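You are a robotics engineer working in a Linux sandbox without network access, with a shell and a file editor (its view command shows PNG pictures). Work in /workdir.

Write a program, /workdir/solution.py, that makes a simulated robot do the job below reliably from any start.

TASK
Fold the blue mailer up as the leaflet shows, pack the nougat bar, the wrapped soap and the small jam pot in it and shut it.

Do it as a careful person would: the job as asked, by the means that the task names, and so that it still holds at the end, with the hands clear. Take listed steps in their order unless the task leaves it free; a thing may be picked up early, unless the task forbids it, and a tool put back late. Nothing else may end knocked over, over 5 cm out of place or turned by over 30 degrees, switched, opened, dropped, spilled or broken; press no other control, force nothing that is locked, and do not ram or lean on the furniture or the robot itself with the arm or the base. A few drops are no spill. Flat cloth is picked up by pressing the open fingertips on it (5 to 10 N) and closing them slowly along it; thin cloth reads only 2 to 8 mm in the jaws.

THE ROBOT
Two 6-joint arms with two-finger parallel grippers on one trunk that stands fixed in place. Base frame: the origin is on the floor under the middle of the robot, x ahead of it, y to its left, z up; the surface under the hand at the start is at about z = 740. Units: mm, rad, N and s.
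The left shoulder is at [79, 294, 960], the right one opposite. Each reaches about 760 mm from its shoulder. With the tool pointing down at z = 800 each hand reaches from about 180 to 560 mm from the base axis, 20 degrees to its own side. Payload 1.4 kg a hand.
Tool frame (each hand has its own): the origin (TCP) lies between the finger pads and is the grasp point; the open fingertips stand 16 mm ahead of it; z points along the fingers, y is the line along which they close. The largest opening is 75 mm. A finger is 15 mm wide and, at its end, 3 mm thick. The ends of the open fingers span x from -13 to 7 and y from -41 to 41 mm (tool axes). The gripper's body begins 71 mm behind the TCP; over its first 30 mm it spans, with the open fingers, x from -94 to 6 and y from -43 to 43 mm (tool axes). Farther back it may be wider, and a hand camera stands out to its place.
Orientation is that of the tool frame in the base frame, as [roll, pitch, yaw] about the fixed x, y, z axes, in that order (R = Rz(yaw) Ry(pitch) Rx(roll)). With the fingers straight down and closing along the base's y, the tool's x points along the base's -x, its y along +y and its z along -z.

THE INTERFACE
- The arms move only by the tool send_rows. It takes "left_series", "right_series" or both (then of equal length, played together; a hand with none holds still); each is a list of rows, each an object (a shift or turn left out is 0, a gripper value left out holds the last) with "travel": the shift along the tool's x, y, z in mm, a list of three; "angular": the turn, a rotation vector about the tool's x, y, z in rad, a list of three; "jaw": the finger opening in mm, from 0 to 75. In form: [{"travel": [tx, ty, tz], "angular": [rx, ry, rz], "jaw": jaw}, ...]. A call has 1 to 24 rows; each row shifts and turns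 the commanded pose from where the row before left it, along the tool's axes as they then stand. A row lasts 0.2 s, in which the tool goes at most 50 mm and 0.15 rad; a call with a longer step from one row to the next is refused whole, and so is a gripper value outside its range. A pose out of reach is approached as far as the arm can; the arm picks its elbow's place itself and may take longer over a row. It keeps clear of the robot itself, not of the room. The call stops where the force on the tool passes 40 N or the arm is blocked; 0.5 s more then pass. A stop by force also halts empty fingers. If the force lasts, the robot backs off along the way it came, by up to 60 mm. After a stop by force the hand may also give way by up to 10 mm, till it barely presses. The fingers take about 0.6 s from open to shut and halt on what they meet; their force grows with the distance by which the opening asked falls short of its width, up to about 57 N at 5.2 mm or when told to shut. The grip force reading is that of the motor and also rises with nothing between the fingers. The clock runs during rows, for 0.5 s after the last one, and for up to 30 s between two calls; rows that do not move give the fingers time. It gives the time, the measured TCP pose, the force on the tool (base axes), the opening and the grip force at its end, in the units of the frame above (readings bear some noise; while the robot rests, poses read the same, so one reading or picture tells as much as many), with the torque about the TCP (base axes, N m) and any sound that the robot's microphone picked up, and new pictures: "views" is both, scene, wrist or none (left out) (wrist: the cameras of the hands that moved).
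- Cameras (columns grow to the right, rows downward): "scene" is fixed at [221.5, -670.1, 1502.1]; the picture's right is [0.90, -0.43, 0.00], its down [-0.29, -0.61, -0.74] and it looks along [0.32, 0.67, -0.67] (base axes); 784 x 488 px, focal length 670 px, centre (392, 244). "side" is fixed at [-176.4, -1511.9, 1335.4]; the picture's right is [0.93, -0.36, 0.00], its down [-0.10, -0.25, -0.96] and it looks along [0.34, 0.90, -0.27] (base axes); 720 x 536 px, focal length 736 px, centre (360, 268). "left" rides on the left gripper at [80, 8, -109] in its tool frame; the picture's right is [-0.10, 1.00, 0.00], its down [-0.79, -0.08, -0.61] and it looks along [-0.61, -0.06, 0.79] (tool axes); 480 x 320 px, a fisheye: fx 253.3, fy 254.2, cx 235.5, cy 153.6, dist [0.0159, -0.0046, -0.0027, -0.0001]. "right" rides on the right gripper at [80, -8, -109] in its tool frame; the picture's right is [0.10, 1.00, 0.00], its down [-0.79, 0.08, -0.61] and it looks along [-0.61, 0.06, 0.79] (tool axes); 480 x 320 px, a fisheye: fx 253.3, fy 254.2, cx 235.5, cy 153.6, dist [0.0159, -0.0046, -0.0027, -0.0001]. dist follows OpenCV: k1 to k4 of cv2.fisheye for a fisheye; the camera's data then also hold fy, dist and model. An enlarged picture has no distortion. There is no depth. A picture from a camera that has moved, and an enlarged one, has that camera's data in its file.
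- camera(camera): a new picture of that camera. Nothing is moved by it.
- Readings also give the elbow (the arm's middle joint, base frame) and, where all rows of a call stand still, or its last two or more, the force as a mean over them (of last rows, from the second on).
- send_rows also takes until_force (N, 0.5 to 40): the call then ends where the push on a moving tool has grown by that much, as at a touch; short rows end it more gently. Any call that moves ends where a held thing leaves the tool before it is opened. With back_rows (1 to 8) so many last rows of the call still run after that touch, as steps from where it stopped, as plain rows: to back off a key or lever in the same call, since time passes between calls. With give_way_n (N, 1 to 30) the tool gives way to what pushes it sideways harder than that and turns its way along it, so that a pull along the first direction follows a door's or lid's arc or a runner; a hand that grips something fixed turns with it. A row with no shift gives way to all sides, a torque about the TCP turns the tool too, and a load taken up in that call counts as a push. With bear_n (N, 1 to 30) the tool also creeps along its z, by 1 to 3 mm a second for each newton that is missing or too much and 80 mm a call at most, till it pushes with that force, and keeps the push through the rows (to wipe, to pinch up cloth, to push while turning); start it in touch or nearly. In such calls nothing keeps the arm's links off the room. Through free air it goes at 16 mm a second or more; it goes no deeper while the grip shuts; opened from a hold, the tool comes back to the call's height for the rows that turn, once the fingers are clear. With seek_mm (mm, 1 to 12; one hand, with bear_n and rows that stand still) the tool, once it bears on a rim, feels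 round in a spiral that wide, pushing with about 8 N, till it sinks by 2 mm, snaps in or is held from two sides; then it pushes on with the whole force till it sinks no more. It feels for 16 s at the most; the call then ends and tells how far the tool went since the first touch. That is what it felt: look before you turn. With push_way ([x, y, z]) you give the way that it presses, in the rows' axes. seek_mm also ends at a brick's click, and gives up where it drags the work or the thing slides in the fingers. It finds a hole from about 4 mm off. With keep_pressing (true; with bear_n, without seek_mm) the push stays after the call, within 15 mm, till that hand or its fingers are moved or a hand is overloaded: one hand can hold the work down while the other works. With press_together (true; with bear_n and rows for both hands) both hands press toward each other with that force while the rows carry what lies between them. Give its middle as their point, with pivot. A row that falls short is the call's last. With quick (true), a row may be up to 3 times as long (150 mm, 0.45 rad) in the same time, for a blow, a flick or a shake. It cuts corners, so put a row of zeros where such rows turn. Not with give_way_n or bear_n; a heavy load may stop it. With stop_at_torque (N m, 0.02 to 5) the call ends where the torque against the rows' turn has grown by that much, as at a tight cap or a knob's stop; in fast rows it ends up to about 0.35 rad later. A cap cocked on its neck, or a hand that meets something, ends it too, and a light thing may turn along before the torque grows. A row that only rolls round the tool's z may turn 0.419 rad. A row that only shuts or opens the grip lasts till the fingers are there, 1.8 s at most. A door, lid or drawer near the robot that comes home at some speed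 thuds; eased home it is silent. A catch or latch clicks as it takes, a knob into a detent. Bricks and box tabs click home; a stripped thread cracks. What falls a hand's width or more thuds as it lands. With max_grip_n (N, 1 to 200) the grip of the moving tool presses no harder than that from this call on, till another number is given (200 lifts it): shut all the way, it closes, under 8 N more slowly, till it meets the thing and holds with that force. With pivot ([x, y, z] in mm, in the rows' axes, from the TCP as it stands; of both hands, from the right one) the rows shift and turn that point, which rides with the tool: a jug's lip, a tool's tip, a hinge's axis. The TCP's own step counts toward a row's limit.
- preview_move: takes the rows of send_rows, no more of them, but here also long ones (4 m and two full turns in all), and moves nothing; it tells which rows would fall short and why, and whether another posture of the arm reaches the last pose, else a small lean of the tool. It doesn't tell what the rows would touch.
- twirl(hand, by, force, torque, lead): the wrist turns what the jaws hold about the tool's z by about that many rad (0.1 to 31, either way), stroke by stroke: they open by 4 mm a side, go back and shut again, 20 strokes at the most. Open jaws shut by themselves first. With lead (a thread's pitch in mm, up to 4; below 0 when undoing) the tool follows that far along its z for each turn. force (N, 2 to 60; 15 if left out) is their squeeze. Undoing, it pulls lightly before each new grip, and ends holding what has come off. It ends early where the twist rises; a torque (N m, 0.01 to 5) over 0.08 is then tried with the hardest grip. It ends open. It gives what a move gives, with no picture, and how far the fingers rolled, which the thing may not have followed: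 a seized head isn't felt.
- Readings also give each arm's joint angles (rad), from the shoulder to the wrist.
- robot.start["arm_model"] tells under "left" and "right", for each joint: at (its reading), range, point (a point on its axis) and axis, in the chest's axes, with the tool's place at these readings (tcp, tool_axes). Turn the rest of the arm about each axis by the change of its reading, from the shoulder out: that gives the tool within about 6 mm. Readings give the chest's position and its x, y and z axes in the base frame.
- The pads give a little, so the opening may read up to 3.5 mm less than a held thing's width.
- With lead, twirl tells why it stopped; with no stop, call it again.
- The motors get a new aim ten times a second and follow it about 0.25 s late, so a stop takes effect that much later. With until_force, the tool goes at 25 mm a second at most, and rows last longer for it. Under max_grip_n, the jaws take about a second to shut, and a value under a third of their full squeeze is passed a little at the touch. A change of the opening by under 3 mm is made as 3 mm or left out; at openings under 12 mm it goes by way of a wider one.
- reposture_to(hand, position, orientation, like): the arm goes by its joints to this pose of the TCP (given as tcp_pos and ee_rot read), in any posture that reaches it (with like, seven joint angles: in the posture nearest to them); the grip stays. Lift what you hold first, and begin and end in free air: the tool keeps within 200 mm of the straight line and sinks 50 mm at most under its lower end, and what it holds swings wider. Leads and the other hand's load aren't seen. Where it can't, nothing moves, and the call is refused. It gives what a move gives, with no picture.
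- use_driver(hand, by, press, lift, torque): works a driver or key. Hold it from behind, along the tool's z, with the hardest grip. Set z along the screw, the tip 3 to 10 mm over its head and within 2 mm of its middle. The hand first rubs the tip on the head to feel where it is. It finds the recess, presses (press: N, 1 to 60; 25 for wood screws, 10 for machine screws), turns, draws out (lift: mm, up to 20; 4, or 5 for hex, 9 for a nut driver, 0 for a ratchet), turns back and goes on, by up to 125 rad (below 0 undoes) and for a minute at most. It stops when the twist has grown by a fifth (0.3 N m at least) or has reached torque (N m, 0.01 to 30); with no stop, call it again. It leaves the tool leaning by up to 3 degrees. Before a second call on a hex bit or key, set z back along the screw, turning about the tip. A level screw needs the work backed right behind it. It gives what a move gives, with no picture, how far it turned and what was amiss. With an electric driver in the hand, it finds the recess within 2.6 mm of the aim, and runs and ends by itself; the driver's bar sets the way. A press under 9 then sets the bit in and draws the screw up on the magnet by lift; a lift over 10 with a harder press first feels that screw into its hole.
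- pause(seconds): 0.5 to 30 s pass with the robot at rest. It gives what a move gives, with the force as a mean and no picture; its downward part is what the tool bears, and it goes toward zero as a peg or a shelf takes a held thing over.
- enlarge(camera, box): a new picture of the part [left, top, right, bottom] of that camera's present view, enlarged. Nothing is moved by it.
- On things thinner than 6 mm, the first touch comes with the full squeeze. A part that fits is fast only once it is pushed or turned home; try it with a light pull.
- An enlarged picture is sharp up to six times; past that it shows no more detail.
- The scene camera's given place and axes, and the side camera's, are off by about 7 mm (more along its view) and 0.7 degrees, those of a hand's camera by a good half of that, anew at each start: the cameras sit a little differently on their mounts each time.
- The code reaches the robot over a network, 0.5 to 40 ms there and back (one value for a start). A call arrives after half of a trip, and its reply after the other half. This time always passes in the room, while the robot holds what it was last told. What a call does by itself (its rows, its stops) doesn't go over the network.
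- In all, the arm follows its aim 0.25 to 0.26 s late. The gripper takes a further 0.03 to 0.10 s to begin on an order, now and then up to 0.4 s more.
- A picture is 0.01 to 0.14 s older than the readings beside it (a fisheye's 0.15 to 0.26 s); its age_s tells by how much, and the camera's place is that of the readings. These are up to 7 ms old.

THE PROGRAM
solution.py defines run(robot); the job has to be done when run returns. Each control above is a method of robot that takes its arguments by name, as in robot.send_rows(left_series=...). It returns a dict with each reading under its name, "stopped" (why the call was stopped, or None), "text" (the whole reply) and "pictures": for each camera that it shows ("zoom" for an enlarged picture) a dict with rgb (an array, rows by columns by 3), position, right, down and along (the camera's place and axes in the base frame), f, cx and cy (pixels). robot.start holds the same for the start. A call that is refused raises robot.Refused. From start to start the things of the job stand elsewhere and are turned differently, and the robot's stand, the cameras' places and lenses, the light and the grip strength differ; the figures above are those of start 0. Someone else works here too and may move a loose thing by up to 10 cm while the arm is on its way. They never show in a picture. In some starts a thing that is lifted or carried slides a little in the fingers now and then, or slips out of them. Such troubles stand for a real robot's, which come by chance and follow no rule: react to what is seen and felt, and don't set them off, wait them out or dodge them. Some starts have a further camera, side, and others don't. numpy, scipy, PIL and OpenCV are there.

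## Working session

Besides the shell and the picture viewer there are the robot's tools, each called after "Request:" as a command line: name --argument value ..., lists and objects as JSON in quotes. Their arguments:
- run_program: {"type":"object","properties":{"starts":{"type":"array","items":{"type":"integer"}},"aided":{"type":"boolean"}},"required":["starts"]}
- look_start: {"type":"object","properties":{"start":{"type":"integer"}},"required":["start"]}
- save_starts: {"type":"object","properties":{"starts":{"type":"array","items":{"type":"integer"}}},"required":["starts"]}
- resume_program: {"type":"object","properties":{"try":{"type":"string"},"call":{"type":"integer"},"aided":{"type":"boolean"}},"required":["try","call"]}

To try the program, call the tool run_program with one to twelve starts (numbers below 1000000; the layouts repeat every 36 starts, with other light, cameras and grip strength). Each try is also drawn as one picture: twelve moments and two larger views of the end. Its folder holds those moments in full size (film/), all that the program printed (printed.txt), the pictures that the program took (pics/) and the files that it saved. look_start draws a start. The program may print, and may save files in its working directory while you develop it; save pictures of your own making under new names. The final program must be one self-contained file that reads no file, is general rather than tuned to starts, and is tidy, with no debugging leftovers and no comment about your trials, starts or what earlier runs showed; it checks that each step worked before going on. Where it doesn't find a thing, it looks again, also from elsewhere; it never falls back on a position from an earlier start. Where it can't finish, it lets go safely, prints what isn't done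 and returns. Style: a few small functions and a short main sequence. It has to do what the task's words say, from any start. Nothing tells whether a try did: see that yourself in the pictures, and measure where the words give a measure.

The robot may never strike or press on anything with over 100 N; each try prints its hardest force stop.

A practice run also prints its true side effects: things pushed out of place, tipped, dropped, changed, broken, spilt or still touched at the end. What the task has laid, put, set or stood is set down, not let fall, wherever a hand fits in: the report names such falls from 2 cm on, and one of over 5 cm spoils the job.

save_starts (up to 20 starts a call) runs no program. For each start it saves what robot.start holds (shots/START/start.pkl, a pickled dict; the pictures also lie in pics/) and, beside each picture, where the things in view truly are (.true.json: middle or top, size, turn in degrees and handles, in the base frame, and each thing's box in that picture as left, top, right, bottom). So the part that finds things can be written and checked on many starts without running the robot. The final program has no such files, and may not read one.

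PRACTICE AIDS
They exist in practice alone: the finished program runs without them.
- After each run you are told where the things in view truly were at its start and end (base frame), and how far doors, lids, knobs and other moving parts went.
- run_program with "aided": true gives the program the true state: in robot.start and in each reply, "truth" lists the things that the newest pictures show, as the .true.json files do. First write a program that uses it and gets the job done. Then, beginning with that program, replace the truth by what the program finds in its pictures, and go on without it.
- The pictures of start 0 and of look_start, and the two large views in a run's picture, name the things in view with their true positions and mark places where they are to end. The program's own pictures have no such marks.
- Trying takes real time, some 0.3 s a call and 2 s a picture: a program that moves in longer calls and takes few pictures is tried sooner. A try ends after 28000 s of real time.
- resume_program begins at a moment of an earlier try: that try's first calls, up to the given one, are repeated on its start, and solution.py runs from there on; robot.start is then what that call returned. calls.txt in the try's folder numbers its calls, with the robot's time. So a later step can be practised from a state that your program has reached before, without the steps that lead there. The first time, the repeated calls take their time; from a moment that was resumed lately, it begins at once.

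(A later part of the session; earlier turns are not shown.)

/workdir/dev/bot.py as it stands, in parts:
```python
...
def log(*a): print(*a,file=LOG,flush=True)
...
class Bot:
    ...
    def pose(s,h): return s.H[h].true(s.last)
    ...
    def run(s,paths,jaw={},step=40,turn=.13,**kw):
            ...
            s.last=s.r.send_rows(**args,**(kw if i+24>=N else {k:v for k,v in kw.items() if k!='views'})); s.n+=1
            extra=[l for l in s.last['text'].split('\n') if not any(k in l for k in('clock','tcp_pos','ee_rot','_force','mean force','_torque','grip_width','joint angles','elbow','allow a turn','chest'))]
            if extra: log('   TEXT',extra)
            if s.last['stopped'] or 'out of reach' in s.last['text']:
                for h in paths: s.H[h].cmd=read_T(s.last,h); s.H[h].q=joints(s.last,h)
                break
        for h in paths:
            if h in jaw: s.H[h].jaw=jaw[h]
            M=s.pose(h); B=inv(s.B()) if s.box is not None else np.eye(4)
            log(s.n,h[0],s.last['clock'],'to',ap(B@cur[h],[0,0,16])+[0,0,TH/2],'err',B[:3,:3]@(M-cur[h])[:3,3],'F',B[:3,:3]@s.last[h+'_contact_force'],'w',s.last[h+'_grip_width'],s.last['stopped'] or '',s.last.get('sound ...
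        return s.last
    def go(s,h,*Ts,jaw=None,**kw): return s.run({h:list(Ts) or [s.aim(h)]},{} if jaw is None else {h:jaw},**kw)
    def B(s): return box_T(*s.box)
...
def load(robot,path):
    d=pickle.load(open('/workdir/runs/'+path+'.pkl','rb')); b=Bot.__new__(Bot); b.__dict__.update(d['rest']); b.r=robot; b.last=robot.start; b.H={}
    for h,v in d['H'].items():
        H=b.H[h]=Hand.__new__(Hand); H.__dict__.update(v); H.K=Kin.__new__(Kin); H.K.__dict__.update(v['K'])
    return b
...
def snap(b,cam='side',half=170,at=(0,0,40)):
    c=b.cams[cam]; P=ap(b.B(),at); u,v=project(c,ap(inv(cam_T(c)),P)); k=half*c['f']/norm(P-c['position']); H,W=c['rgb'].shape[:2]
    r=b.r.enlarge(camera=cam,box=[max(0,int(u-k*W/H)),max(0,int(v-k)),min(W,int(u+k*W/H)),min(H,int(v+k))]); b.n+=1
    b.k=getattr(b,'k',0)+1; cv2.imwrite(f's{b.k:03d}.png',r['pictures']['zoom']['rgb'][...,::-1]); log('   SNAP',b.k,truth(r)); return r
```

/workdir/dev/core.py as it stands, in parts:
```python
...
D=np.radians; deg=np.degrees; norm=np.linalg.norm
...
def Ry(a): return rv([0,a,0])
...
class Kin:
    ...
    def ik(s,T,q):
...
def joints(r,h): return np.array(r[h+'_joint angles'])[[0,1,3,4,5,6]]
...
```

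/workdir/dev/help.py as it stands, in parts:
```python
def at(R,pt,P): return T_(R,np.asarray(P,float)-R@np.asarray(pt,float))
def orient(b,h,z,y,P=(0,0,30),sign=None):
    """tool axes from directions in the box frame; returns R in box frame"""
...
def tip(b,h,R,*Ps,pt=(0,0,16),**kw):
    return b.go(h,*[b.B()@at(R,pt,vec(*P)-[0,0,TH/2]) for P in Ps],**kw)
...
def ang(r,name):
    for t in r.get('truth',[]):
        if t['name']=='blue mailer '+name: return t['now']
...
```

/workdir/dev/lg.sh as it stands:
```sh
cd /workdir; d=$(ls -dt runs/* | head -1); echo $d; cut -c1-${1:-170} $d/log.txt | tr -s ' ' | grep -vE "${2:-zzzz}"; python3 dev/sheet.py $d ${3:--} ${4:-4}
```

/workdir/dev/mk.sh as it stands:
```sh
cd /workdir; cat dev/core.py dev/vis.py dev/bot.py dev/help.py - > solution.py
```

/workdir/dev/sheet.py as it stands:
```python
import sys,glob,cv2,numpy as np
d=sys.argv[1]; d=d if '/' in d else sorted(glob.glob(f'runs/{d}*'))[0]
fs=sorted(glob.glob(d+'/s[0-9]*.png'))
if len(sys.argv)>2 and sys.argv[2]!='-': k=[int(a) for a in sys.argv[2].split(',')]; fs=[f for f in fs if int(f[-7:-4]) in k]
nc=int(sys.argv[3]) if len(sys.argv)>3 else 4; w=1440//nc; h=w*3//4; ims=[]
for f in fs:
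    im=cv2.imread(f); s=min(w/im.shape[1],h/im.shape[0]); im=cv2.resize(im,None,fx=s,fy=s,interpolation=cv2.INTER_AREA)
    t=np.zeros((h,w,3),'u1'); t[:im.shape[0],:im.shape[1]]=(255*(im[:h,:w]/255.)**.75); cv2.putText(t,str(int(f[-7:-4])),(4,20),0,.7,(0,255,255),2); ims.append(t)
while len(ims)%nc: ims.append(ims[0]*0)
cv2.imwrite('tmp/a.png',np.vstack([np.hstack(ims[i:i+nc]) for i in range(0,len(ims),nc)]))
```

```bash
cd /workdir; sh dev/mk.sh <<'E'
def run(robot):
    b=load(robot,'008_start1/cal')
    for H in b.H.values(): H.shift[2]+=2.4
    h='right'; v=-22
    R0=orient(b,h,(0,0,-1),(1,0,0),(-80,v,0)); sg=np.sign(R0[0,1]); pt=(-1.5,sg*37.5,16)
    R=lambda a:Ry(D(a))@R0
    tip(b,h,R(-2.5),(-43,v,60),(-43,v,15),pt=pt,jaw=75)
    tip(b,h,R(-2.5),(-43,v,2.5),(-43,v,-6),pt=pt,step=4)
    snap(b,half=110,at=(-70,0,30))
    b.go(h,jaw=55,max_grip_n=7); b.go(h); log(b.last[h+'_gripper_force'])
    snap(b,half=110,at=(-70,0,30))
    for a0,a1 in((0,10),(10,20),(20,30),(30,42)):
        b.go(h,*[b.B()@at(R(a),pt,(-43,v,-6-TH/2)) for a in np.linspace(a0,a1,6)[1:]]); log(b.last[h+'_gripper_force'],b.last[h+'_wrist_torque'])
        snap(b,half=110,at=(-70,0,30))
    b.go(h,jaw=75); b.go(h)
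    tip(b,h,R(42),(-20,v,50),pt=pt)
    snap(b,half=110,at=(-70,0,30))
    robot.pause(seconds=10); snap(b,half=110,at=(-70,0,30))
E
```

```text
(no output)
```

Request:
resume_program --try "008_start1" --call 34 --aided true

```text
start 1: the program ran to its end; ended at 85 s after 20 calls; force stops 0; side effects: none; picture: runs/015_start1/film.png
truly, at the start (base frame, mm): blue mailer middle [357.0, -116.0, 741.0], turned -90.0 degrees; nougat bar middle [606.0, 113.0, 748.0], turned 103.0 degrees; blue mailer inside top [361.0, -116.0, 743.0], turned -90.0 degrees; wrapped soap middle [484.0, 109.0, 750.0], turned -23.0 degrees; small jam pot middle [332.0, 160.0, 755.0], turned -97.0 degrees; blue mailer front wall middle [270.0, -116.0, 741.0], turned to 0.0 degrees (shut 90.0, open 0.0); blue mailer right front ear middle [271.0, -231.0, 741.0], turned to -0.0 degrees (shut 90.0, open 0.0); blue mailer right outer wall middle [356.0, -240.0, 741.0], turned to -0.0 degrees (shut 90.0, open 0.0); blue mailer left front ear middle [272.0, -1.0, 741.0], turned to -0.0 degrees (shut 90.0, open 0.0); blue mailer back wall middle [444.0, -117.0, 741.0], turned to -0.0 degrees (shut 90.0, open 0.0); blue mailer left outer wall middle [358.0, 8.0, 741.0], turned to -0.0 degrees (shut 90.0, open 0.0); blue mailer right wall top middle [356.0, -274.0, 741.0], turned to 0.0 degrees (shut 90.0, open 0.0); blue mailer right back ear middle [442.0, -232.0, 741.0], turned to 0.0 degrees (shut 90.0, open 0.0); blue mailer left wall top middle [358.0, 42.0, 741.0], turned to 0.0 degrees (shut 90.0, open 0.0); blue mailer right inner wall middle [356.0, -307.0, 741.0], turned to 0.0 degrees (shut 90.0, open 0.0); blue mailer left back ear middle [443.0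, -2.0, 741.0], turned to 0.0 degrees (shut 90.0, open 0.0)
truly, at the end (base frame, mm): blue mailer middle [354.0, -117.0, 742.0], turned -90.0 degrees; nougat bar middle [606.0, 113.0, 748.0], turned 103.0 degrees; blue mailer inside top [358.0, -117.0, 743.0], turned -90.0 degrees; wrapped soap middle [484.0, 109.0, 750.0], turned -23.0 degrees; small jam pot middle [332.0, 160.0, 755.0], turned -97.0 degrees; blue mailer front wall middle [268.0, -116.0, 744.0], turned to 4.1 degrees (shut 90.0, open 0.0); blue mailer right front ear middle [268.0, -231.0, 744.0], turned to 0.0 degrees (shut 90.0, open 0.0); blue mailer right outer wall middle [354.0, -241.0, 742.0], turned to 0.0 degrees (shut 90.0, open 0.0); blue mailer back wall middle [441.0, -117.0, 742.0], turned to -0.0 degrees (shut 90.0, open 0.0); blue mailer left front ear middle [269.0, -1.0, 744.0], turned to 0.0 degrees (shut 90.0, open 0.0); blue mailer right wall top middle [353.0, -275.0, 742.0], turned to -0.0 degrees (shut 90.0, open 0.0); blue mailer left outer wall middle [355.0, 7.0, 742.0], turned to 0.0 degrees (shut 90.0, open 0.0); blue mailer right back ear middle [439.0, -232.0, 742.0], turned to 0.0 degrees (shut 90.0, open 0.0); blue mailer right inner wall middle [353.0, -308.0, 742.0], turned to -0.0 degrees (shut 90.0, open 0.0); blue mailer left wall top middle [355.0, 41.0, 742.0], turned to -0.0 degrees (shut 90.0, open 0.0); blue mailer left back ear middle [441.0, -2.0, 742.0], turned to 0.0 degrees (shut 90.0, open 0.0)
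truly, parts that move: blue mailer front wall turns from 90 (shut) to 0 (open) degrees: 0 at the start, 0 to 14.2 on the way, 4.1 at the end; blue mailer right front ear turns from 90 (shut) to 0 (open) degrees: -0 at the start, -0 to -0 on the way, 0 at the end; blue mailer right outer wall turns from 90 (shut) to 0 (open) degrees: -0 at the start, -0 to -0 on the way, 0 at the end; blue mailer left front ear turns from 90 (shut) to 0 (open) degrees: -0 at the start, -0 to -0 on the way, 0 at the end; blue mailer back wall turns from 90 (shut) to 0 (open) degrees: -0 at the start, -0 to -0 on the way, -0 at the end; blue mailer left outer wall turns from 90 (shut) to 0 (open) degrees: -0 at the start, -0 to -0 on the way, 0 at the end; blue mailer right wall top turns from 90 (shut) to 0 (open) degrees: 0 at the start, 0 to 0 on the way, -0 at the end; blue mailer right back ear turns from 90 (shut) to 0 (open) degrees: 0 at the start, 0 to 0 on the way, 0 at the end
```

```bash
cd /workdir; sh dev/lg.sh 170
```

```text
runs/015_start1
 orient right x [ 0. -1. 0.] q [ 0.8 0.5 2.2 0.4 1.6 -0.8] e 0.0
35 r 56.0 to [-80.5 -23.5 13.4] err [-0.1 -0.9 0.9] F [-0.8 -1.2 0.9] w 74.9 
36 r 57.9 to [-80.5 -23.5 -7.6] err [-1.1 -2.2 6.8] F [-2.7 0.9 27.9] w 74.9 
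 SNAP 1 blue m[357.0, -116.0, 741.0] yaw-90.0 tilt0
38 r 63.5 to [-80.5 -23.5 -7.6] err [-3.2 -2.4 6.9] F [-2.8 3.8 26.3] w 69.1 
39 r 64.2 to [-80.5 -23.5 -7.6] err [-3.2 -2.4 6.9] F [-3.6 3.7 26.2] w 69.1 
10.0
 SNAP 2 blue m[357.0, -116.0, 741.0] yaw-90.0 tilt0
41 r 65.8 to [-79.9 -23.5 0.5] err [-2.5 -1.5 6.7] F [-3.6 3.4 20.2] w 68.4 
7.3 [0.16, -1.01, 0.14]
 SNAP 3 fw=14 blue m[357.0, -116.0, 741.0] yaw-90.0 tilt0
43 r 67.9 to [-78.2 -23.5 6.8] err [-0.2 -2.2 5.2] F [-0.3 1.1 11.1] w 53.8 
0.1 [0.08, -0.4, 0.0]
 SNAP 4 fw=4 blue m[355.0, -116.0, 741.0] yaw-90.0 tilt0
45 r 69.5 to [-75.5 -23.5 12.8] err [-0.7 -2.2 4.5] F [-1.9 -1.5 6.9] w 54.0 
0.1 [0.08, -0.25, 0.04]
 SNAP 5 fw=4 blue m[355.0, -116.0, 741.0] yaw-90.0 tilt0
47 r 71.1 to [-70.9 -23.5 19.1] err [-2.2 -1.5 3.5] F [-3. -1.9 5.1] w 54.0 
0.1 [0.0, -0.19, 0.01]
 SNAP 6 fw=4 blue m[355.0, -116.0, 742.0] yaw-90.0 tilt0
49 r 72.5 to [-70.9 -23.5 19.1] err [-8.3 -2.2 11.4] F [2.3 2.4 4. ] w 74.6 
50 r 73.2 to [-70.9 -23.5 19.1] err [-8.3 -2.2 11.4] F [2.3 1.4 4.4] w 74.9 
 unreachable right [ 310.4 -138. 799. ] 7.1 [ 0.5 1. 1.3 1.5 1.2 -1.2]
 unreachable right [ 321.9 -138. 827. ] 46.0 [ 0.5 1. 1.2 1.5 1.2 -1.2]
 TEXT ['right hand out of reach, approached as far as the arm can: row 1 (row 1: joint 4 at its end (1 is at the shoulder); short by 5.0 mm and 0.0 rad)']
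51 r 74.1 to [-47.9 -23.5 75.1] err [-15.8 -0.1 -31.7] F [ 6.5 3.6 -2.7] w 74.9 
 SNAP 7 fw=4 blue m[354.0, -117.0, 742.0] yaw-90.0 tilt0
 SNAP 8 fw=4 blue m[354.0, -117.0, 742.0] yaw-90.0 tilt0
```

View /workdir/tmp/a.png

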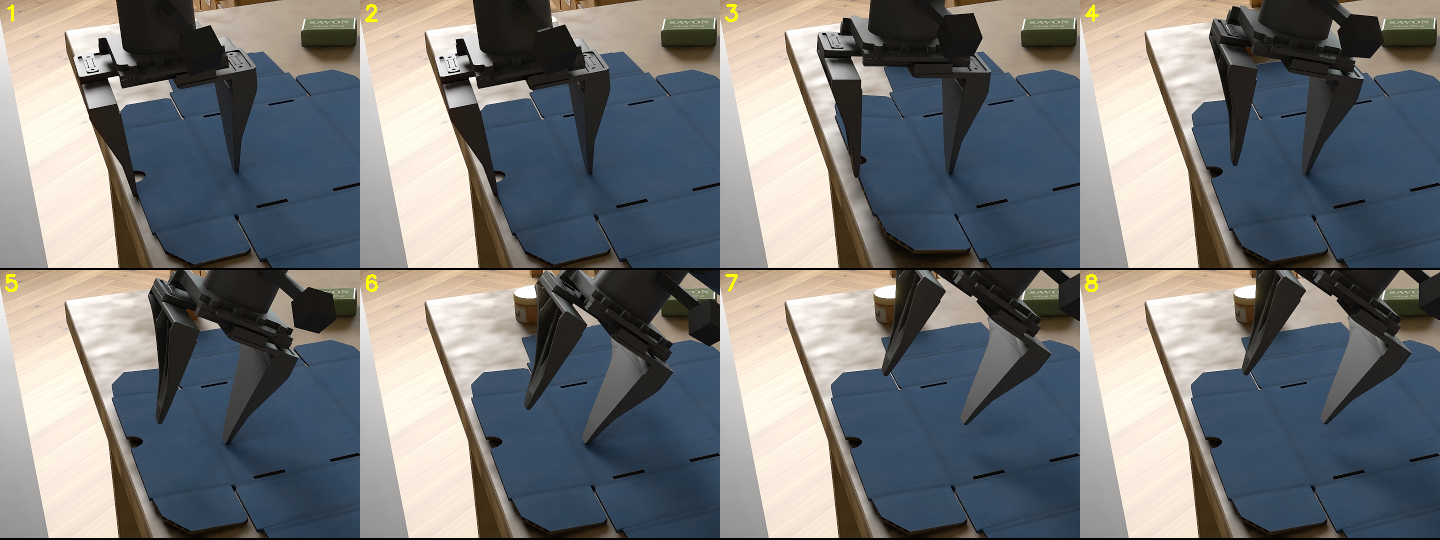

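```bash
cd /workdir
sh dev/mk.sh <<'E'
def run(robot):
    b=load(robot,'008_start1/cal')
    for H in b.H.values(): H.shift[2]+=2.4
    h='right'; v=-22
    R0=orient(b,h,(0,0,-1),(1,0,0),(-80,v,0)); sg=np.sign(R0[0,1]); pt=(-1.5,sg*37.5,16)
    R=lambda a:Ry(D(a))@R0
    def fw(): return round(ang(robot.camera(camera='side'),'front wall'),1)
    for amax,hold,grip in((6,0,10),(6,10,10),(12,0,10),(20,0,10),(30,0,10),(30,10,10),(38,0,10)):
        tip(b,h,R(-2.5),(-43,v,15),pt=pt,jaw=75)
        tip(b,h,R(-2.5),(-43,v,2.5),(-43,v,-6),pt=pt,step=4)
        b.go(h,jaw=50,max_grip_n=grip)
        b.go(h,*[b.B()@at(R(a),pt,(-43,v,-6-a/10-TH/2)) for a in np.linspace(0,amax,6)[1:]])
        a1=fw()
        if hold: robot.pause(seconds=hold)
        a2=fw(); g=b.last[h+'_gripper_force']; snap(b,half=80,at=(-80,0,30))
        b.go(h,*[b.B()@at(R(a),pt,(-43,v,-6-a/10-TH/2)) for a in np.linspace(amax,0,4)[1:]],jaw=75)
        a3=fw(); robot.pause(seconds=3); log('RES',amax,hold,grip,g,'bent',a1,a2,'rest',a3,fw())
E
```

```text
(no output)
```

Request:
resume_program --try "008_start1" --call 34 --aided true

```text
start 1: the program ran to its end; ended at 183 s after 79 calls; force stops 0; side effects: gift mailer is still touched; gift mailer front is still touched; picture: runs/016_start1/film.png
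truly, at the start (base frame, mm): blue mailer middle [357.0, -116.0, 741.0], turned -90.0 degrees; nougat bar middle [606.0, 113.0, 748.0], turned 103.0 degrees; blue mailer inside top [361.0, -116.0, 743.0], turned -90.0 degrees; wrapped soap middle [484.0, 109.0, 750.0], turned -23.0 degrees; small jam pot middle [332.0, 160.0, 755.0], turned -97.0 degrees; blue mailer front wall middle [270.0, -116.0, 741.0], turned to 0.0 degrees (shut 90.0, open 0.0); blue mailer right front ear middle [271.0, -231.0, 741.0], turned to -0.0 degrees (shut 90.0, open 0.0); blue mailer right outer wall middle [356.0, -240.0, 741.0], turned to -0.0 degrees (shut 90.0, open 0.0); blue mailer left front ear middle [272.0, -1.0, 741.0], turned to -0.0 degrees (shut 90.0, open 0.0); blue mailer back wall middle [444.0, -117.0, 741.0], turned to -0.0 degrees (shut 90.0, open 0.0); blue mailer left outer wall middle [358.0, 8.0, 741.0], turned to -0.0 degrees (shut 90.0, open 0.0); blue mailer right wall top middle [356.0, -274.0, 741.0], turned to 0.0 degrees (shut 90.0, open 0.0); blue mailer right back ear middle [442.0, -232.0, 741.0], turned to 0.0 degrees (shut 90.0, open 0.0); blue mailer left wall top middle [358.0, 42.0, 741.0], turned to 0.0 degrees (shut 90.0, open 0.0); blue mailer right inner wall middle [356.0, -307.0, 741.0], turned to 0.0 degrees (shut 90.0, open 0.0); blue mailer left back ear middle [443.0, -2.0, 741.0], turned to 0.0 degrees (shut 90.0, open 0.0)
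truly, at the end (base frame, mm): blue mailer middle [359.0, -119.0, 742.0], turned -90.0 degrees; nougat bar middle [606.0, 113.0, 748.0], turned 103.0 degrees; blue mailer inside top [363.0, -119.0, 743.0], turned -90.0 degrees; wrapped soap middle [484.0, 109.0, 750.0], turned -23.0 degrees; small jam pot middle [332.0, 160.0, 755.0], turned -97.0 degrees; blue mailer front wall middle [273.0, -119.0, 748.0], turned to 12.1 degrees (shut 90.0, open 0.0); blue mailer right front ear middle [274.0, -234.0, 748.0], turned to 0.0 degrees (shut 90.0, open 0.0); blue mailer right outer wall middle [359.0, -243.0, 742.0], turned to 0.1 degrees (shut 90.0, open 0.0); blue mailer left front ear middle [274.0, -4.0, 748.0], turned to 0.0 degrees (shut 90.0, open 0.0); blue mailer right wall top middle [359.0, -277.0, 742.0], turned to -0.0 degrees (shut 90.0, open 0.0); blue mailer right inner wall middle [359.0, -310.0, 742.0], turned to -0.0 degrees (shut 90.0, open 0.0); blue mailer left outer wall middle [359.0, 5.0, 742.0], turned to 0.1 degrees (shut 90.0, open 0.0); blue mailer back wall middle [446.0, -119.0, 742.0], turned to -0.0 degrees (shut 90.0, open 0.0); blue mailer right back ear middle [445.0, -234.0, 742.0], turned to 0.1 degrees (shut 90.0, open 0.0); blue mailer left wall top middle [359.0, 39.0, 742.0], turned to -0.0 degrees (shut 90.0, open 0.0); blue mailer left back ear middle [445.0, -4.0, 742.0], turned to 0.1 degrees (shut 90.0, open 0.0)
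truly, parts that move: blue mailer front wall turns from 90 (shut) to 0 (open) degrees: 0 at the start, 0 to 16.7 on the way, 12.1 at the end; blue mailer right front ear turns from 90 (shut) to 0 (open) degrees: -0 at the start, -0 to -0 on the way, 0 at the end; blue mailer right outer wall turns from 90 (shut) to 0 (open) degrees: -0 at the start, -0 to 0.1 on the way, 0.1 at the end; blue mailer left front ear turns from 90 (shut) to 0 (open) degrees: -0 at the start, -0 to -0 on the way, 0 at the end; blue mailer back wall turns from 90 (shut) to 0 (open) degrees: -0 at the start, -0 to -0 on the way, -0 at the end; blue mailer left outer wall turns from 90 (shut) to 0 (open) degrees: -0 at the start, -0 to 0.1 on the way, 0.1 at the end; blue mailer right wall top turns from 90 (shut) to 0 (open) degrees: 0 at the start, 0 to 0 on the way, -0 at the end; blue mailer right back ear turns from 90 (shut) to 0 (open) degrees: 0 at the start, 0 to 0.1 on the way, 0.1 at the end
```

```bash
cd /workdir; sh dev/lg.sh 130 'w 74|SNAP'
```

```text
runs/016_start1
 orient right x [ 0. -1. 0.] q [ 0.8 0.5 2.2 0.4 1.6 -0.8] e 0.0
37 r 63.0 to [-80.5 -23.5 -7.6] err [-1.5 -2.1 7. ] F [-2. 2.4 26.4] w 73.2 
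38 r 65.0 to [-80.3 -23.5 -2.7] err [-0.5 -1.7 7.6] F [-5.2 3.9 21.4] w 72.5 
RES 6 0 10 11.0 bent 9.4 9.4 rest 0.0 0.0
43 r 78.1 to [-80.5 -23.5 -7.6] err [-1. -1.9 7.1] F [-1.2 2.4 24.7] w 73.2 
44 r 80.2 to [-80.3 -23.5 -2.7] err [-0.9 -1.4 7.8] F [-4.3 3.2 21. ] w 71.0 
RES 6 10 10 11.5 bent 9.8 9.8 rest 0.0 0.0
49 r 103.8 to [-80.5 -23.5 -7.6] err [-1.4 -2. 7. ] F [-0.6 3.1 25.3] w 73.2 
50 r 105.3 to [-79.7 -23.5 0.6] err [-1.2 -1.6 8.2] F [-2. 3.2 20.7] w 70.6 
52 r 106.6 to [-80.5 -23.5 -6. ] err [-2.2 -1.9 7.4] F [-4.3 4.6 24.5] w 73.9 
RES 12 0 10 9.8 bent 16.7 16.7 rest 0.7 0.7
55 r 118.4 to [-80.5 -23.5 -7.6] err [-1.7 -1.7 6.9] F [-0.9 1.5 25.1] w 73.0 
56 r 120.4 to [-78.2 -23.5 4.8] err [-0.3 -1.8 7.9] F [ 1.8 1.6 14.8] w 58.3 
RES 20 0 10 0.0 bent 7.0 7.0 rest 7.0 7.0
61 r 133.6 to [-80.5 -23.5 -7.6] err [-2.2 -1.1 7.3] F [-4.1 4.1 26.3] w 71.5 
62 r 135.3 to [-75.5 -23.5 9.8] err [-2.7 -1.6 8.4] F [ 3.7 2.4 14.5] w 58.1 
64 r 137.2 to [-80.5 -23.5 -6. ] err [-8.6 -1.6 8.2] F [-8.3 7.2 30.1] w 73.9 
RES 30 0 10 0.1 bent 12.8 12.8 rest 12.8 12.8
67 r 149.0 to [-80.5 -23.5 -7.6] err [-2.5 -1.3 7. ] F [-2.9 3.1 26.2] w 71.0 
68 r 151.0 to [-75.5 -23.5 9.8] err [-3.5 -2. 8. ] F [-1. 1.1 11.4] w 55.7 
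RES 30 10 10 0.0 bent 15.9 15.9 rest 15.9 15.9
73 r 175.3 to [-80.5 -23.5 -7.6] err [-2.3 -1.3 7. ] F [-2.3 2.6 26.2] w 69.1 
74 r 177.8 to [-72.6 -23.5 13.3] err [-5.3 -2.9 7.2] F [-0.5 0.2 4.1] w 51.6 
RES 38 0 10 0.1 bent 14.9 14.9 rest 12.1 12.1
```

```bash
cd /workdir
sh dev/mk.sh <<'E'
def run(robot):
    b=load(robot,'008_start1/cal')
    for H in b.H.values(): H.shift[2]+=2.4
    h='right'; v=-22
    R0=orient(b,h,(0,0,-1),(1,0,0),(-80,v,0)); sg=np.sign(R0[0,1]); pt=(-1.5,sg*37.5,16)
    R=lambda a:Ry(D(a))@R0
    def fw(): return round(ang(robot.camera(camera='side'),'front wall'),1)
    for amax,grip in((18,18),(38,18)):
        tip(b,h,R(-2.5),(-43,v,15),pt=pt,jaw=75)
        tip(b,h,R(-2.5),(-43,v,2.5),(-43,v,-7),pt=pt,step=4)
        b.go(h,jaw=40,max_grip_n=grip)
        for a in range(3,amax+1,5):
            b.go(h,b.B()@at(R(a),pt,(-43,v,-7-a/6-TH/2))); log('   a',a,'fw',fw(),b.last[h+'_gripper_force'])
        snap(b,half=70,at=(-80,0,30))
        b.go(h,*[b.B()@at(R(a),pt,(-43,v,-6-a/10-TH/2)) for a in np.linspace(amax,0,4)[1:]],jaw=75)
        log('RES',amax,grip,'rest',fw())
    # fork squeeze
    lam=12; tip(b,h,R(0),(-50,v,20),pt=pt); tip(b,h,R(-lam),(-56,v,17),pt=pt); snap(b,half=70,at=(-80,0,30))
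    for w in (60,45,30,15,0):
        tip(b,h,R(-lam),(-58,v,5+w*np.sin(D(lam))),pt=(-1.5,sg*w/2,16),jaw=w,max_grip_n=200); log('   w',w,'fw',fw(),b.last[h+'_gripper_force'])
    snap(b,half=70,at=(-80,0,30))
    for a in (90,100,110,120):
        tip(b,h,R(a-90),(-57,v,1),pt=(-1.5,0,20)); log('   a',a,'fw',fw(),b.last[h+'_wrist_torque'])
    snap(b,half=70,at=(-80,0,30))
    tip(b,h,R(10),(-57,v,8),pt=(-1.5,0,20),jaw=30); log('rest',fw()); snap(b,half=70,at=(-80,0,30))
E
```

```text
(no output)
```

Request:
resume_program --try "008_start1" --call 34 --aided true

```text
start 1: the program ran to its end; ended at 99 s after 62 calls; force stops 0; side effects: none; picture: runs/017_start1/film.png
truly, at the start (base frame, mm): blue mailer middle [357.0, -116.0, 741.0], turned -90.0 degrees; nougat bar middle [606.0, 113.0, 748.0], turned 103.0 degrees; blue mailer inside top [361.0, -116.0, 743.0], turned -90.0 degrees; wrapped soap middle [484.0, 109.0, 750.0], turned -23.0 degrees; small jam pot middle [332.0, 160.0, 755.0], turned -97.0 degrees; blue mailer front wall middle [270.0, -116.0, 741.0], turned to 0.0 degrees (shut 90.0, open 0.0); blue mailer right front ear middle [271.0, -231.0, 741.0], turned to -0.0 degrees (shut 90.0, open 0.0); blue mailer right outer wall middle [356.0, -240.0, 741.0], turned to -0.0 degrees (shut 90.0, open 0.0); blue mailer left front ear middle [272.0, -1.0, 741.0], turned to -0.0 degrees (shut 90.0, open 0.0); blue mailer back wall middle [444.0, -117.0, 741.0], turned to -0.0 degrees (shut 90.0, open 0.0); blue mailer left outer wall middle [358.0, 8.0, 741.0], turned to -0.0 degrees (shut 90.0, open 0.0); blue mailer right wall top middle [356.0, -274.0, 741.0], turned to 0.0 degrees (shut 90.0, open 0.0); blue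 mailer right back ear middle [442.0, -232.0, 741.0], turned to 0.0 degrees (shut 90.0, open 0.0); blue mailer left wall top middle [358.0, 42.0, 741.0], turned to 0.0 degrees (shut 90.0, open 0.0); blue mailer right inner wall middle [356.0, -307.0, 741.0], turned to 0.0 degrees (shut 90.0, open 0.0); blue mailer left back ear middle [443.0, -2.0, 741.0], turned to 0.0 degrees (shut 90.0, open 0.0)
truly, at the end (base frame, mm): blue mailer middle [422.0, -107.0, 745.0], turned -83.0 degrees; nougat bar middle [606.0, 113.0, 748.0], turned 103.0 degrees; blue mailer inside top [426.0, -106.0, 746.0], turned -83.0 degrees; wrapped soap middle [487.0, 110.0, 750.0], turned -23.0 degrees; small jam pot middle [332.0, 160.0, 755.0], turned -97.0 degrees; blue mailer front wall middle [337.0, -118.0, 744.0], turned to 7.2 degrees (shut 90.0, open 0.0); blue mailer right front ear middle [352.0, -232.0, 744.0], turned to 0.0 degrees (shut 90.0, open 0.0); blue mailer left front ear middle [323.0, -4.0, 744.0], turned to -0.0 degrees (shut 90.0, open 0.0); blue mailer right outer wall middle [438.0, -230.0, 745.0], turned to 0.0 degrees (shut 90.0, open 0.0); blue mailer left outer wall middle [407.0, 16.0, 745.0], turned to 0.0 degrees (shut 90.0, open 0.0); blue mailer right wall top middle [442.0, -264.0, 745.0], turned to -0.0 degrees (shut 90.0, open 0.0); blue mailer back wall middle [509.0, -96.0, 749.0], turned to -0.3 degrees (shut 90.0, open 0.0); blue mailer right inner wall middle [447.0, -297.0, 745.0], turned to -0.0 degrees (shut 90.0, open 0.0); blue mailer left wall top middle [403.0, 50.0, 745.0], turned to -0.0 degrees (shut 90.0, open 0.0); blue mailer right back ear middle [522.0, -210.0, 749.0], turned to 0.0 degrees (shut 90.0, open 0.0); blue mailer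 left inner wall middle [398.0, 83.0, 745.0], turned to -0.0 degrees (shut 90.0, open 0.0)
truly, parts that move: blue mailer front wall turns from 90 (shut) to 0 (open) degrees: 0 at the start, 0 to 27.9 on the way, 7.2 at the end; blue mailer right front ear turns from 90 (shut) to 0 (open) degrees: -0 at the start, -0 to -0 on the way, 0 at the end; blue mailer right outer wall turns from 90 (shut) to 0 (open) degrees: -0 at the start, -0 to -0 on the way, 0 at the end; blue mailer left front ear turns from 90 (shut) to 0 (open) degrees: -0 at the start, -0 to -0 on the way, -0 at the end; blue mailer back wall turns from 90 (shut) to 0 (open) degrees: -0 at the start, -0.6 to -0 on the way, -0.3 at the end; blue mailer left outer wall turns from 90 (shut) to 0 (open) degrees: -0 at the start, -0 to 0.1 on the way, 0 at the end; blue mailer right wall top turns from 90 (shut) to 0 (open) degrees: 0 at the start, 0 to 0 on the way, -0 at the end; blue mailer right back ear turns from 90 (shut) to 0 (open) degrees: 0 at the start, 0 to 0 on the way, 0 at the end
```

```bash
cd /workdir; sh dev/lg.sh 130 'w 74' - 3 | sed 's/to \[[^]]*\]//'
```

```text
runs/017_start1
 orient right x [ 0. -1. 0.] q [ 0.8 0.5 2.2 0.4 1.6 -0.8] e 0.0
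37 r 63.0  err [-3.3 -3.3 7. ] F [-2.3 4.4 29.1] w 71.8 
38 r 63.8  err [-2.1 -2.5 8. ] F [-6. 6.7 25.6] w 71.5 
 a 3 fw 6.2 14.4
39 r 65.0  err [-2.2 -2.6 8.8] F [-4.8 5.1 25.2] w 71.3 
 a 8 fw 12.5 15.4
40 r 66.3  err [-2.3 -2.7 9.4] F [-3.1 4.1 24.9] w 70.6 
 a 13 fw 18.4 15.3
41 r 67.6  err [-5. -2.4 10.1] F [ 1.5 4.7 21.7] w 63.8 
 a 18 fw 23.1 7.9
 SNAP 1 fw=23 blue m[357.0, -116.0, 741.0] yaw-90.0 tilt0
RES 18 18 rest 6.1
46 r 77.0  err [-3.6 -2.7 6.8] F [-5.8 5.3 28.5] w 69.6 
47 r 78.3  err [-3.2 -2.4 7.8] F [-4.8 5.2 26.2] w 69.4 
 a 3 fw 12.3 15.3
48 r 79.1  err [-3.1 -2. 8.8] F [-4.4 4. 25.1] w 69.1 
 a 8 fw 18.4 13.6
49 r 80.4  err [-3.2 -2.1 9.4] F [-2.4 4. 24.1] w 68.4 
 a 13 fw 24.6 15.6
50 r 81.8  err [-5.6 -2.1 9.7] F [ 1.2 3.5 22.5] w 60.0 
 a 18 fw 27.8 7.4
51 r 82.9  err [-4.1 -1.7 7.3] F [ 3.3 2.6 11.6] w 39.8 
 a 23 fw 6.7 0.0
52 r 83.7  err [-5.1 -2.2 7.3] F [-2.7 0.4 8.4] w 39.8 
 a 28 fw 6.7 0.0
53 r 84.5  err [-5.5 -2. 7. ] F [-1.9 -0.3 7.8] w 39.6 
 a 33 fw 6.7 0.0
54 r 85.2  err [-5.9 -2. 7. ] F [-2.4 -0.5 6.6] w 39.8 
 a 38 fw 6.7 0.0
 SNAP 2 fw=7 blue m[354.0, -117.0, 742.0] yaw-90.0 tilt0
56 r 87.1  err [-16.8 -18.7 9.4] F [-4.9 2.4 23.6] w 73.9 
RES 38 18 rest 6.7
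 SNAP 3 fw=7 blue m[355.0, -116.0, 742.0] yaw-90.0 tilt0
60 r 90.0  err [-1.6 -0.2 -1.6] F [ 0.3 0.3 -1.8] w 59.8 
 w 60 fw 7.2 0.1
61 r 90.8  err [-1.1 -0.7 -0.4] F [-2. -1.2 1.1] w 44.9 
 w 45 fw 8.1 0.1
62 r 91.6  err [-1.2 -0.5 -0.1] F [-2. -0.6 0.6] w 29.8 
 w 30 fw 8.3 0.2
63 r 92.8  err [-1.4 -1.3 -0.7] F [-2.9 -0.5 2.1] w 14.9 
 w 15 fw 6.4 0.3
64 r 93.6  err [-1.9 -1.5 -0.6] F [-2.8 -1.2 4.1] w 0.0 
 w 0 fw 4.3 42.6
 SNAP 4 fw=4 bw=-1 blue m[414.0, -112.0, 744.0] yaw-87.0 tilt2
66 r 94.6  err [-2.2 -1.3 0.6] F [-2.2 -1.5 0.8] w 0.0 
 a 90 fw 4.4 [0.03, -0.03, 0.0]
67 r 95.6  err [-3. -1.6 1.4] F [-3.8 -1.1 2.3] w 0.0 
 a 100 fw 4.4 [0.01, -0.03, -0.03]
68 r 96.7  err [-3.1 -1.9 1.2] F [ 2.3 3.8 -0.7] w 0.0 
 a 110 fw 4.4 [-0.06, 0.0, -0.06]
69 r 97.6  err [-3.6 -1.8 2.3] F [-4.3 -2.4 2.3] w 0.0 
 a 120 fw 4.4 [-0.02, -0.05, 0.05]
 SNAP 5 fw=4 bw=-1 blue m[414.0, -112.0, 743.0] yaw-87.0 tilt2
71 r 98.9  err [-0.7 -0.1 -1.2] F [ 4.3 2.6 -2.1] w 30.0 
rest 7.2
 SNAP 6 fw=7 blue m[422.0, -107.0, 745.0] yaw-83.0 tilt3
```

View /workdir/tmp/a.png

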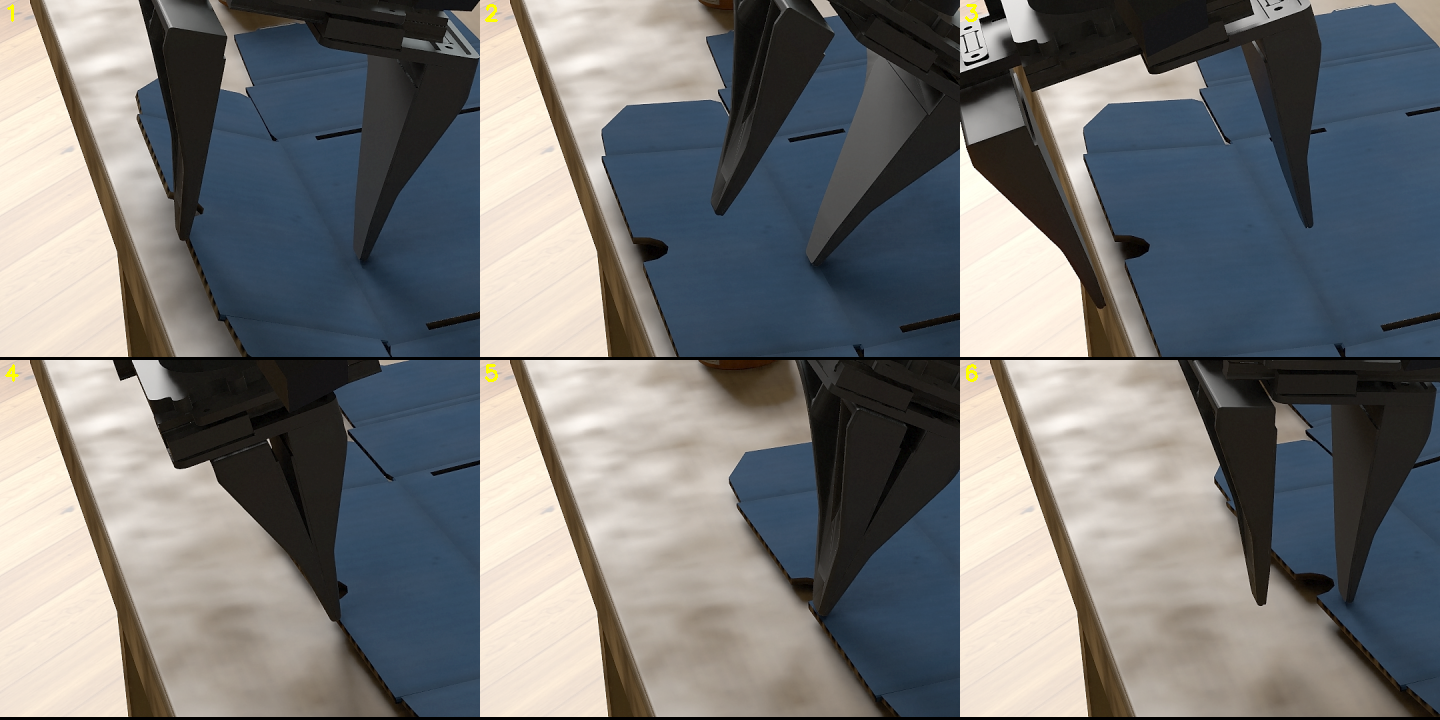

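```bash
cd /workdir; python3 - <<'E'
s=open('dev/bot.py').read()
s=s.replace("""            M=s.pose(h); B=""","""            REC.append((h,s.H[h].K.ik(s.H[h].cmd,s.H[h].q)[0],joints(s.last,h),s.last[h+'_contact_force'],s.last[h+'_wrist_torque'],s.last['stopped'])); pickle.dump(REC,open('rec.pkl','wb'))
            M=s.pose(h); B=""").replace("SAG=D","REC=[]\nSAG=D",1)
open('dev/bot.py','w').write(s)
E
sh dev/mk.sh <<'E'
def run(robot):
    b=load(robot,'008_start1/cal')
    for H in b.H.values(): H.shift[2]+=2.4
    h='right'; v=-22
    R0=orient(b,h,(0,0,-1),(1,0,0),(-80,v,0)); sg=np.sign(R0[0,1])
    R=lambda a:Ry(D(a))@R0
    def fw(): return round(ang(robot.camera(camera='side'),'front wall'),1)
    for amax,grip in((30,14),(30,14),(30,14)):
        pt=(-1.5,sg*34,16); u=-51
        tip(b,h,R(-2.5),(u,v,25),pt=pt,jaw=68)
        tip(b,h,R(-2.5),(u,v,2.5),(u,v,-7),pt=pt,step=4)
        b.go(h,jaw=0,max_grip_n=grip); w=b.last[h+'_grip_width']; log('   closed',w,fw())
        if w<40: break
        pt=(-1.5,sg*w/2,16); u-=(68-w)/2
        for a in range(5,amax+1,5):
            b.go(h,b.B()@at(R(a),pt,(u+a/8,v,-7-a/6-TH/2))); log('   a',a,'fw',fw(),b.last[h+'_gripper_force'])
        snap(b,half=70,at=(-80,0,30))
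        b.go(h,jaw=75); b.go(h,b.B()@at(R(amax),pt,(u,v,10)))
        log('RES',amax,grip,'rest',fw())
    snap(b,half=70,at=(-80,0,30))
E
```

```text
(no output)
```

Request:
resume_program --try "008_start1" --call 34 --aided true

```text
start 1: the program ran to its end; ended at 107 s after 61 calls; force stops 0; side effects: none; picture: runs/018_start1/film.png
truly, at the start (base frame, mm): blue mailer middle [357.0, -116.0, 741.0], turned -90.0 degrees; nougat bar middle [606.0, 113.0, 748.0], turned 103.0 degrees; blue mailer inside top [361.0, -116.0, 743.0], turned -90.0 degrees; wrapped soap middle [484.0, 109.0, 750.0], turned -23.0 degrees; small jam pot middle [332.0, 160.0, 755.0], turned -97.0 degrees; blue mailer front wall middle [270.0, -116.0, 741.0], turned to 0.0 degrees (shut 90.0, open 0.0); blue mailer right front ear middle [271.0, -231.0, 741.0], turned to -0.0 degrees (shut 90.0, open 0.0); blue mailer right outer wall middle [356.0, -240.0, 741.0], turned to -0.0 degrees (shut 90.0, open 0.0); blue mailer left front ear middle [272.0, -1.0, 741.0], turned to -0.0 degrees (shut 90.0, open 0.0); blue mailer back wall middle [444.0, -117.0, 741.0], turned to -0.0 degrees (shut 90.0, open 0.0); blue mailer left outer wall middle [358.0, 8.0, 741.0], turned to -0.0 degrees (shut 90.0, open 0.0); blue mailer right wall top middle [356.0, -274.0, 741.0], turned to 0.0 degrees (shut 90.0, open 0.0); blue mailer right back ear middle [442.0, -232.0, 741.0], turned to 0.0 degrees (shut 90.0, open 0.0); blue mailer left wall top middle [358.0, 42.0, 741.0], turned to 0.0 degrees (shut 90.0, open 0.0); blue mailer right inner wall middle [356.0, -307.0, 741.0], turned to 0.0 degrees (shut 90.0, open 0.0); blue mailer left back ear middle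 [443.0, -2.0, 741.0], turned to 0.0 degrees (shut 90.0, open 0.0)
truly, at the end (base frame, mm): blue mailer middle [355.0, -120.0, 742.0], turned -88.0 degrees; nougat bar middle [606.0, 113.0, 748.0], turned 103.0 degrees; blue mailer inside top [359.0, -120.0, 743.0], turned -88.0 degrees; wrapped soap middle [484.0, 109.0, 750.0], turned -23.0 degrees; small jam pot middle [332.0, 160.0, 755.0], turned -97.0 degrees; blue mailer front wall middle [269.0, -122.0, 747.0], turned to 11.3 degrees (shut 90.0, open 0.0); blue mailer right front ear middle [274.0, -237.0, 747.0], turned to 0.0 degrees (shut 90.0, open 0.0); blue mailer left front ear middle [267.0, -7.0, 747.0], turned to 0.0 degrees (shut 90.0, open 0.0); blue mailer right outer wall middle [359.0, -244.0, 742.0], turned to 0.4 degrees (shut 90.0, open 0.0); blue mailer left outer wall middle [352.0, 4.0, 742.0], turned to 0.3 degrees (shut 90.0, open 0.0); blue mailer right wall top middle [360.0, -278.0, 742.0], turned to -0.0 degrees (shut 90.0, open 0.0); blue mailer back wall middle [443.0, -117.0, 742.0], turned to -0.0 degrees (shut 90.0, open 0.0); blue mailer right back ear middle [444.0, -232.0, 742.0], turned to 0.0 degrees (shut 90.0, open 0.0); blue mailer left wall top middle [351.0, 38.0, 742.0], turned to -0.0 degrees (shut 90.0, open 0.0); blue mailer right inner wall middle [361.0, -311.0, 742.0], turned to 0.0 degrees (shut 90.0, open 0.0); blue mailer left back ear middle [438.0, -3.0, 742.0], turned to 0.1 degrees (shut 90.0, open 0.0)
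truly, parts that move: blue mailer front wall turns from 90 (shut) to 0 (open) degrees: 0 at the start, 0 to 37.3 on the way, 11.3 at the end; blue mailer right front ear turns from 90 (shut) to 0 (open) degrees: -0 at the start, -0 to -0 on the way, 0 at the end; blue mailer right outer wall turns from 90 (shut) to 0 (open) degrees: -0 at the start, -0 to 0.9 on the way, 0.4 at the end; blue mailer left front ear turns from 90 (shut) to 0 (open) degrees: -0 at the start, -0 to -0 on the way, 0 at the end; blue mailer back wall turns from 90 (shut) to 0 (open) degrees: -0 at the start, -0.6 to -0 on the way, -0 at the end; blue mailer left outer wall turns from 90 (shut) to 0 (open) degrees: -0 at the start, -0 to 0.8 on the way, 0.3 at the end; blue mailer right wall top turns from 90 (shut) to 0 (open) degrees: 0 at the start, 0 to 0 on the way, -0 at the end; blue mailer right back ear turns from 90 (shut) to 0 (open) degrees: 0 at the start, 0 to 0 on the way, 0 at the end
```

```bash
cd /workdir; sh dev/lg.sh 130 'w 7[45]|SNAP' - 4 | sed 's/to \[[^]]*\]//' | awk '/^ a /{print p,$0;p="";next}{if(p)print p;p=$0}END{print p}'
```

```text
runs/018_start1
 orient right x [ 0. -1. 0.] q [ 0.8 0.5 2.2 0.4 1.6 -0.8] e 0.0
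35 r 55.6  err [-1. -0.6 -0.3] F [-2.7 -3.3 0.3] w 67.9 
36 r 57.9  err [-2. -2.6 7.6] F [-1.2 1.1 27.4] w 67.7 
37 r 63.4  err [-3.6 -3.1 7.2] F [-2.1 4.4 26.9] w 64.3 
 closed 64.3 0.0
38 r 65.0  err [-2.7 -2.5 8.7] F [-5.1 6.1 25.9] w 63.8   a 5 fw 8.1 15.7
39 r 65.7  err [-4.2 -3. 9.4] F [-4.1 5.2 24.1] w 63.6   a 10 fw 13.8 14.4
40 r 66.5  err [-4.5 -3.1 10.5] F [-2.4 4. 24.9] w 63.1   a 15 fw 19.6 12.7
41 r 67.3  err [-5.2 -2.9 11.6] F [ 0.2 4. 23.9] w 62.9   a 20 fw 25.1 11.4
42 r 68.9  err [-5.2 -2.1 9.6] F [ 1.7 1.4 17.4] w 43.0   a 25 fw 5.9 0.1
43 r 69.7  err [-4.8 -2.6 7.4] F [-0.4 0.7 9.6] w 29.8   a 30 fw 6.0 0.0
RES 30 14 rest 6.6
47 r 74.2  err [-1.1 -1. -0.6] F [ 2. 2.8 -2.1] w 69.1 
48 r 76.6  err [-4.7 -4.3 7.8] F [ 0.1 2. 29.5] w 68.9 
49 r 82.1  err [-12.3 -5.3 7.2] F [-3.1 3.8 29.7] w 43.4 
 closed 43.4 4.1
50 r 83.1  err [-5.5 -3.1 8.6] F [-3.8 4.2 24.4] w 30.2   a 5 fw 4.1 0.1
51 r 83.8  err [-1. -3.1 7.6] F [-0.2 2.4 22.5] w 16.8   a 10 fw 4.1 0.0
52 r 84.6  err [ 2.2 -2.8 6.6] F [ 2.6 -1.2 11.1] w 2.4   a 15 fw 3.9 0.1
53 r 85.4  err [ 1.7 -2.7 5.5] F [ 2. 0.6 14. ] w 0.0   a 20 fw 3.9 18.3
54 r 86.2  err [ 0.6 -2.3 4.9] F [0.8 0.8 9.6] w 0.0   a 25 fw 3.9 18.3
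55 r 86.9  err [-0.6 -2.5 4.3] F [-0.1 -0.5 9.2] w 0.0   a 30 fw 3.9 18.2
57 r 88.6  err [-25.2 -3.4 24.8] F [-4.3 3. 13.7] w 73.9 
RES 30 14 rest 6.7
59 r 90.9  err [-1.1 -0. -0.2] F [ 3.4 2.3 -2.1] w 69.1 
60 r 93.3  err [-2.5 -2.9 6.8] F [-2.6 2.5 27.9] w 68.9 
61 r 98.8  err [-2.9 -2.5 7.2] F [-4.5 3.3 28.7] w 66.0 
 closed 66.0 6.7
62 r 99.8  err [-3.7 -2.7 8.4] F [-5.2 3.5 26.6] w 65.8   a 5 fw 14.9 11.7
63 r 100.6  err [-4.1 -3.1 9.4] F [-2.8 5.7 25.1] w 65.5   a 10 fw 21.1 8.8
64 r 101.8  err [-5.1 -3.2 10.4] F [-1.2 4.2 24.8] w 63.6   a 15 fw 26.8 8.8
65 r 103.1  err [-7.5 -3.2 11.1] F [ 2.9 5.9 19.9] w 57.1   a 20 fw 27.1 15.5
66 r 103.9  err [-7.4 -2.4 12.3] F [ 0.5 4. 19.4] w 57.1   a 25 fw 31.9 15.8
67 r 104.7  err [-8.1 -3. 13.1] F [ 1.9 4. 19.1] w 57.1   a 30 fw 37.3 15.3
RES 30 14 rest 11.3
```

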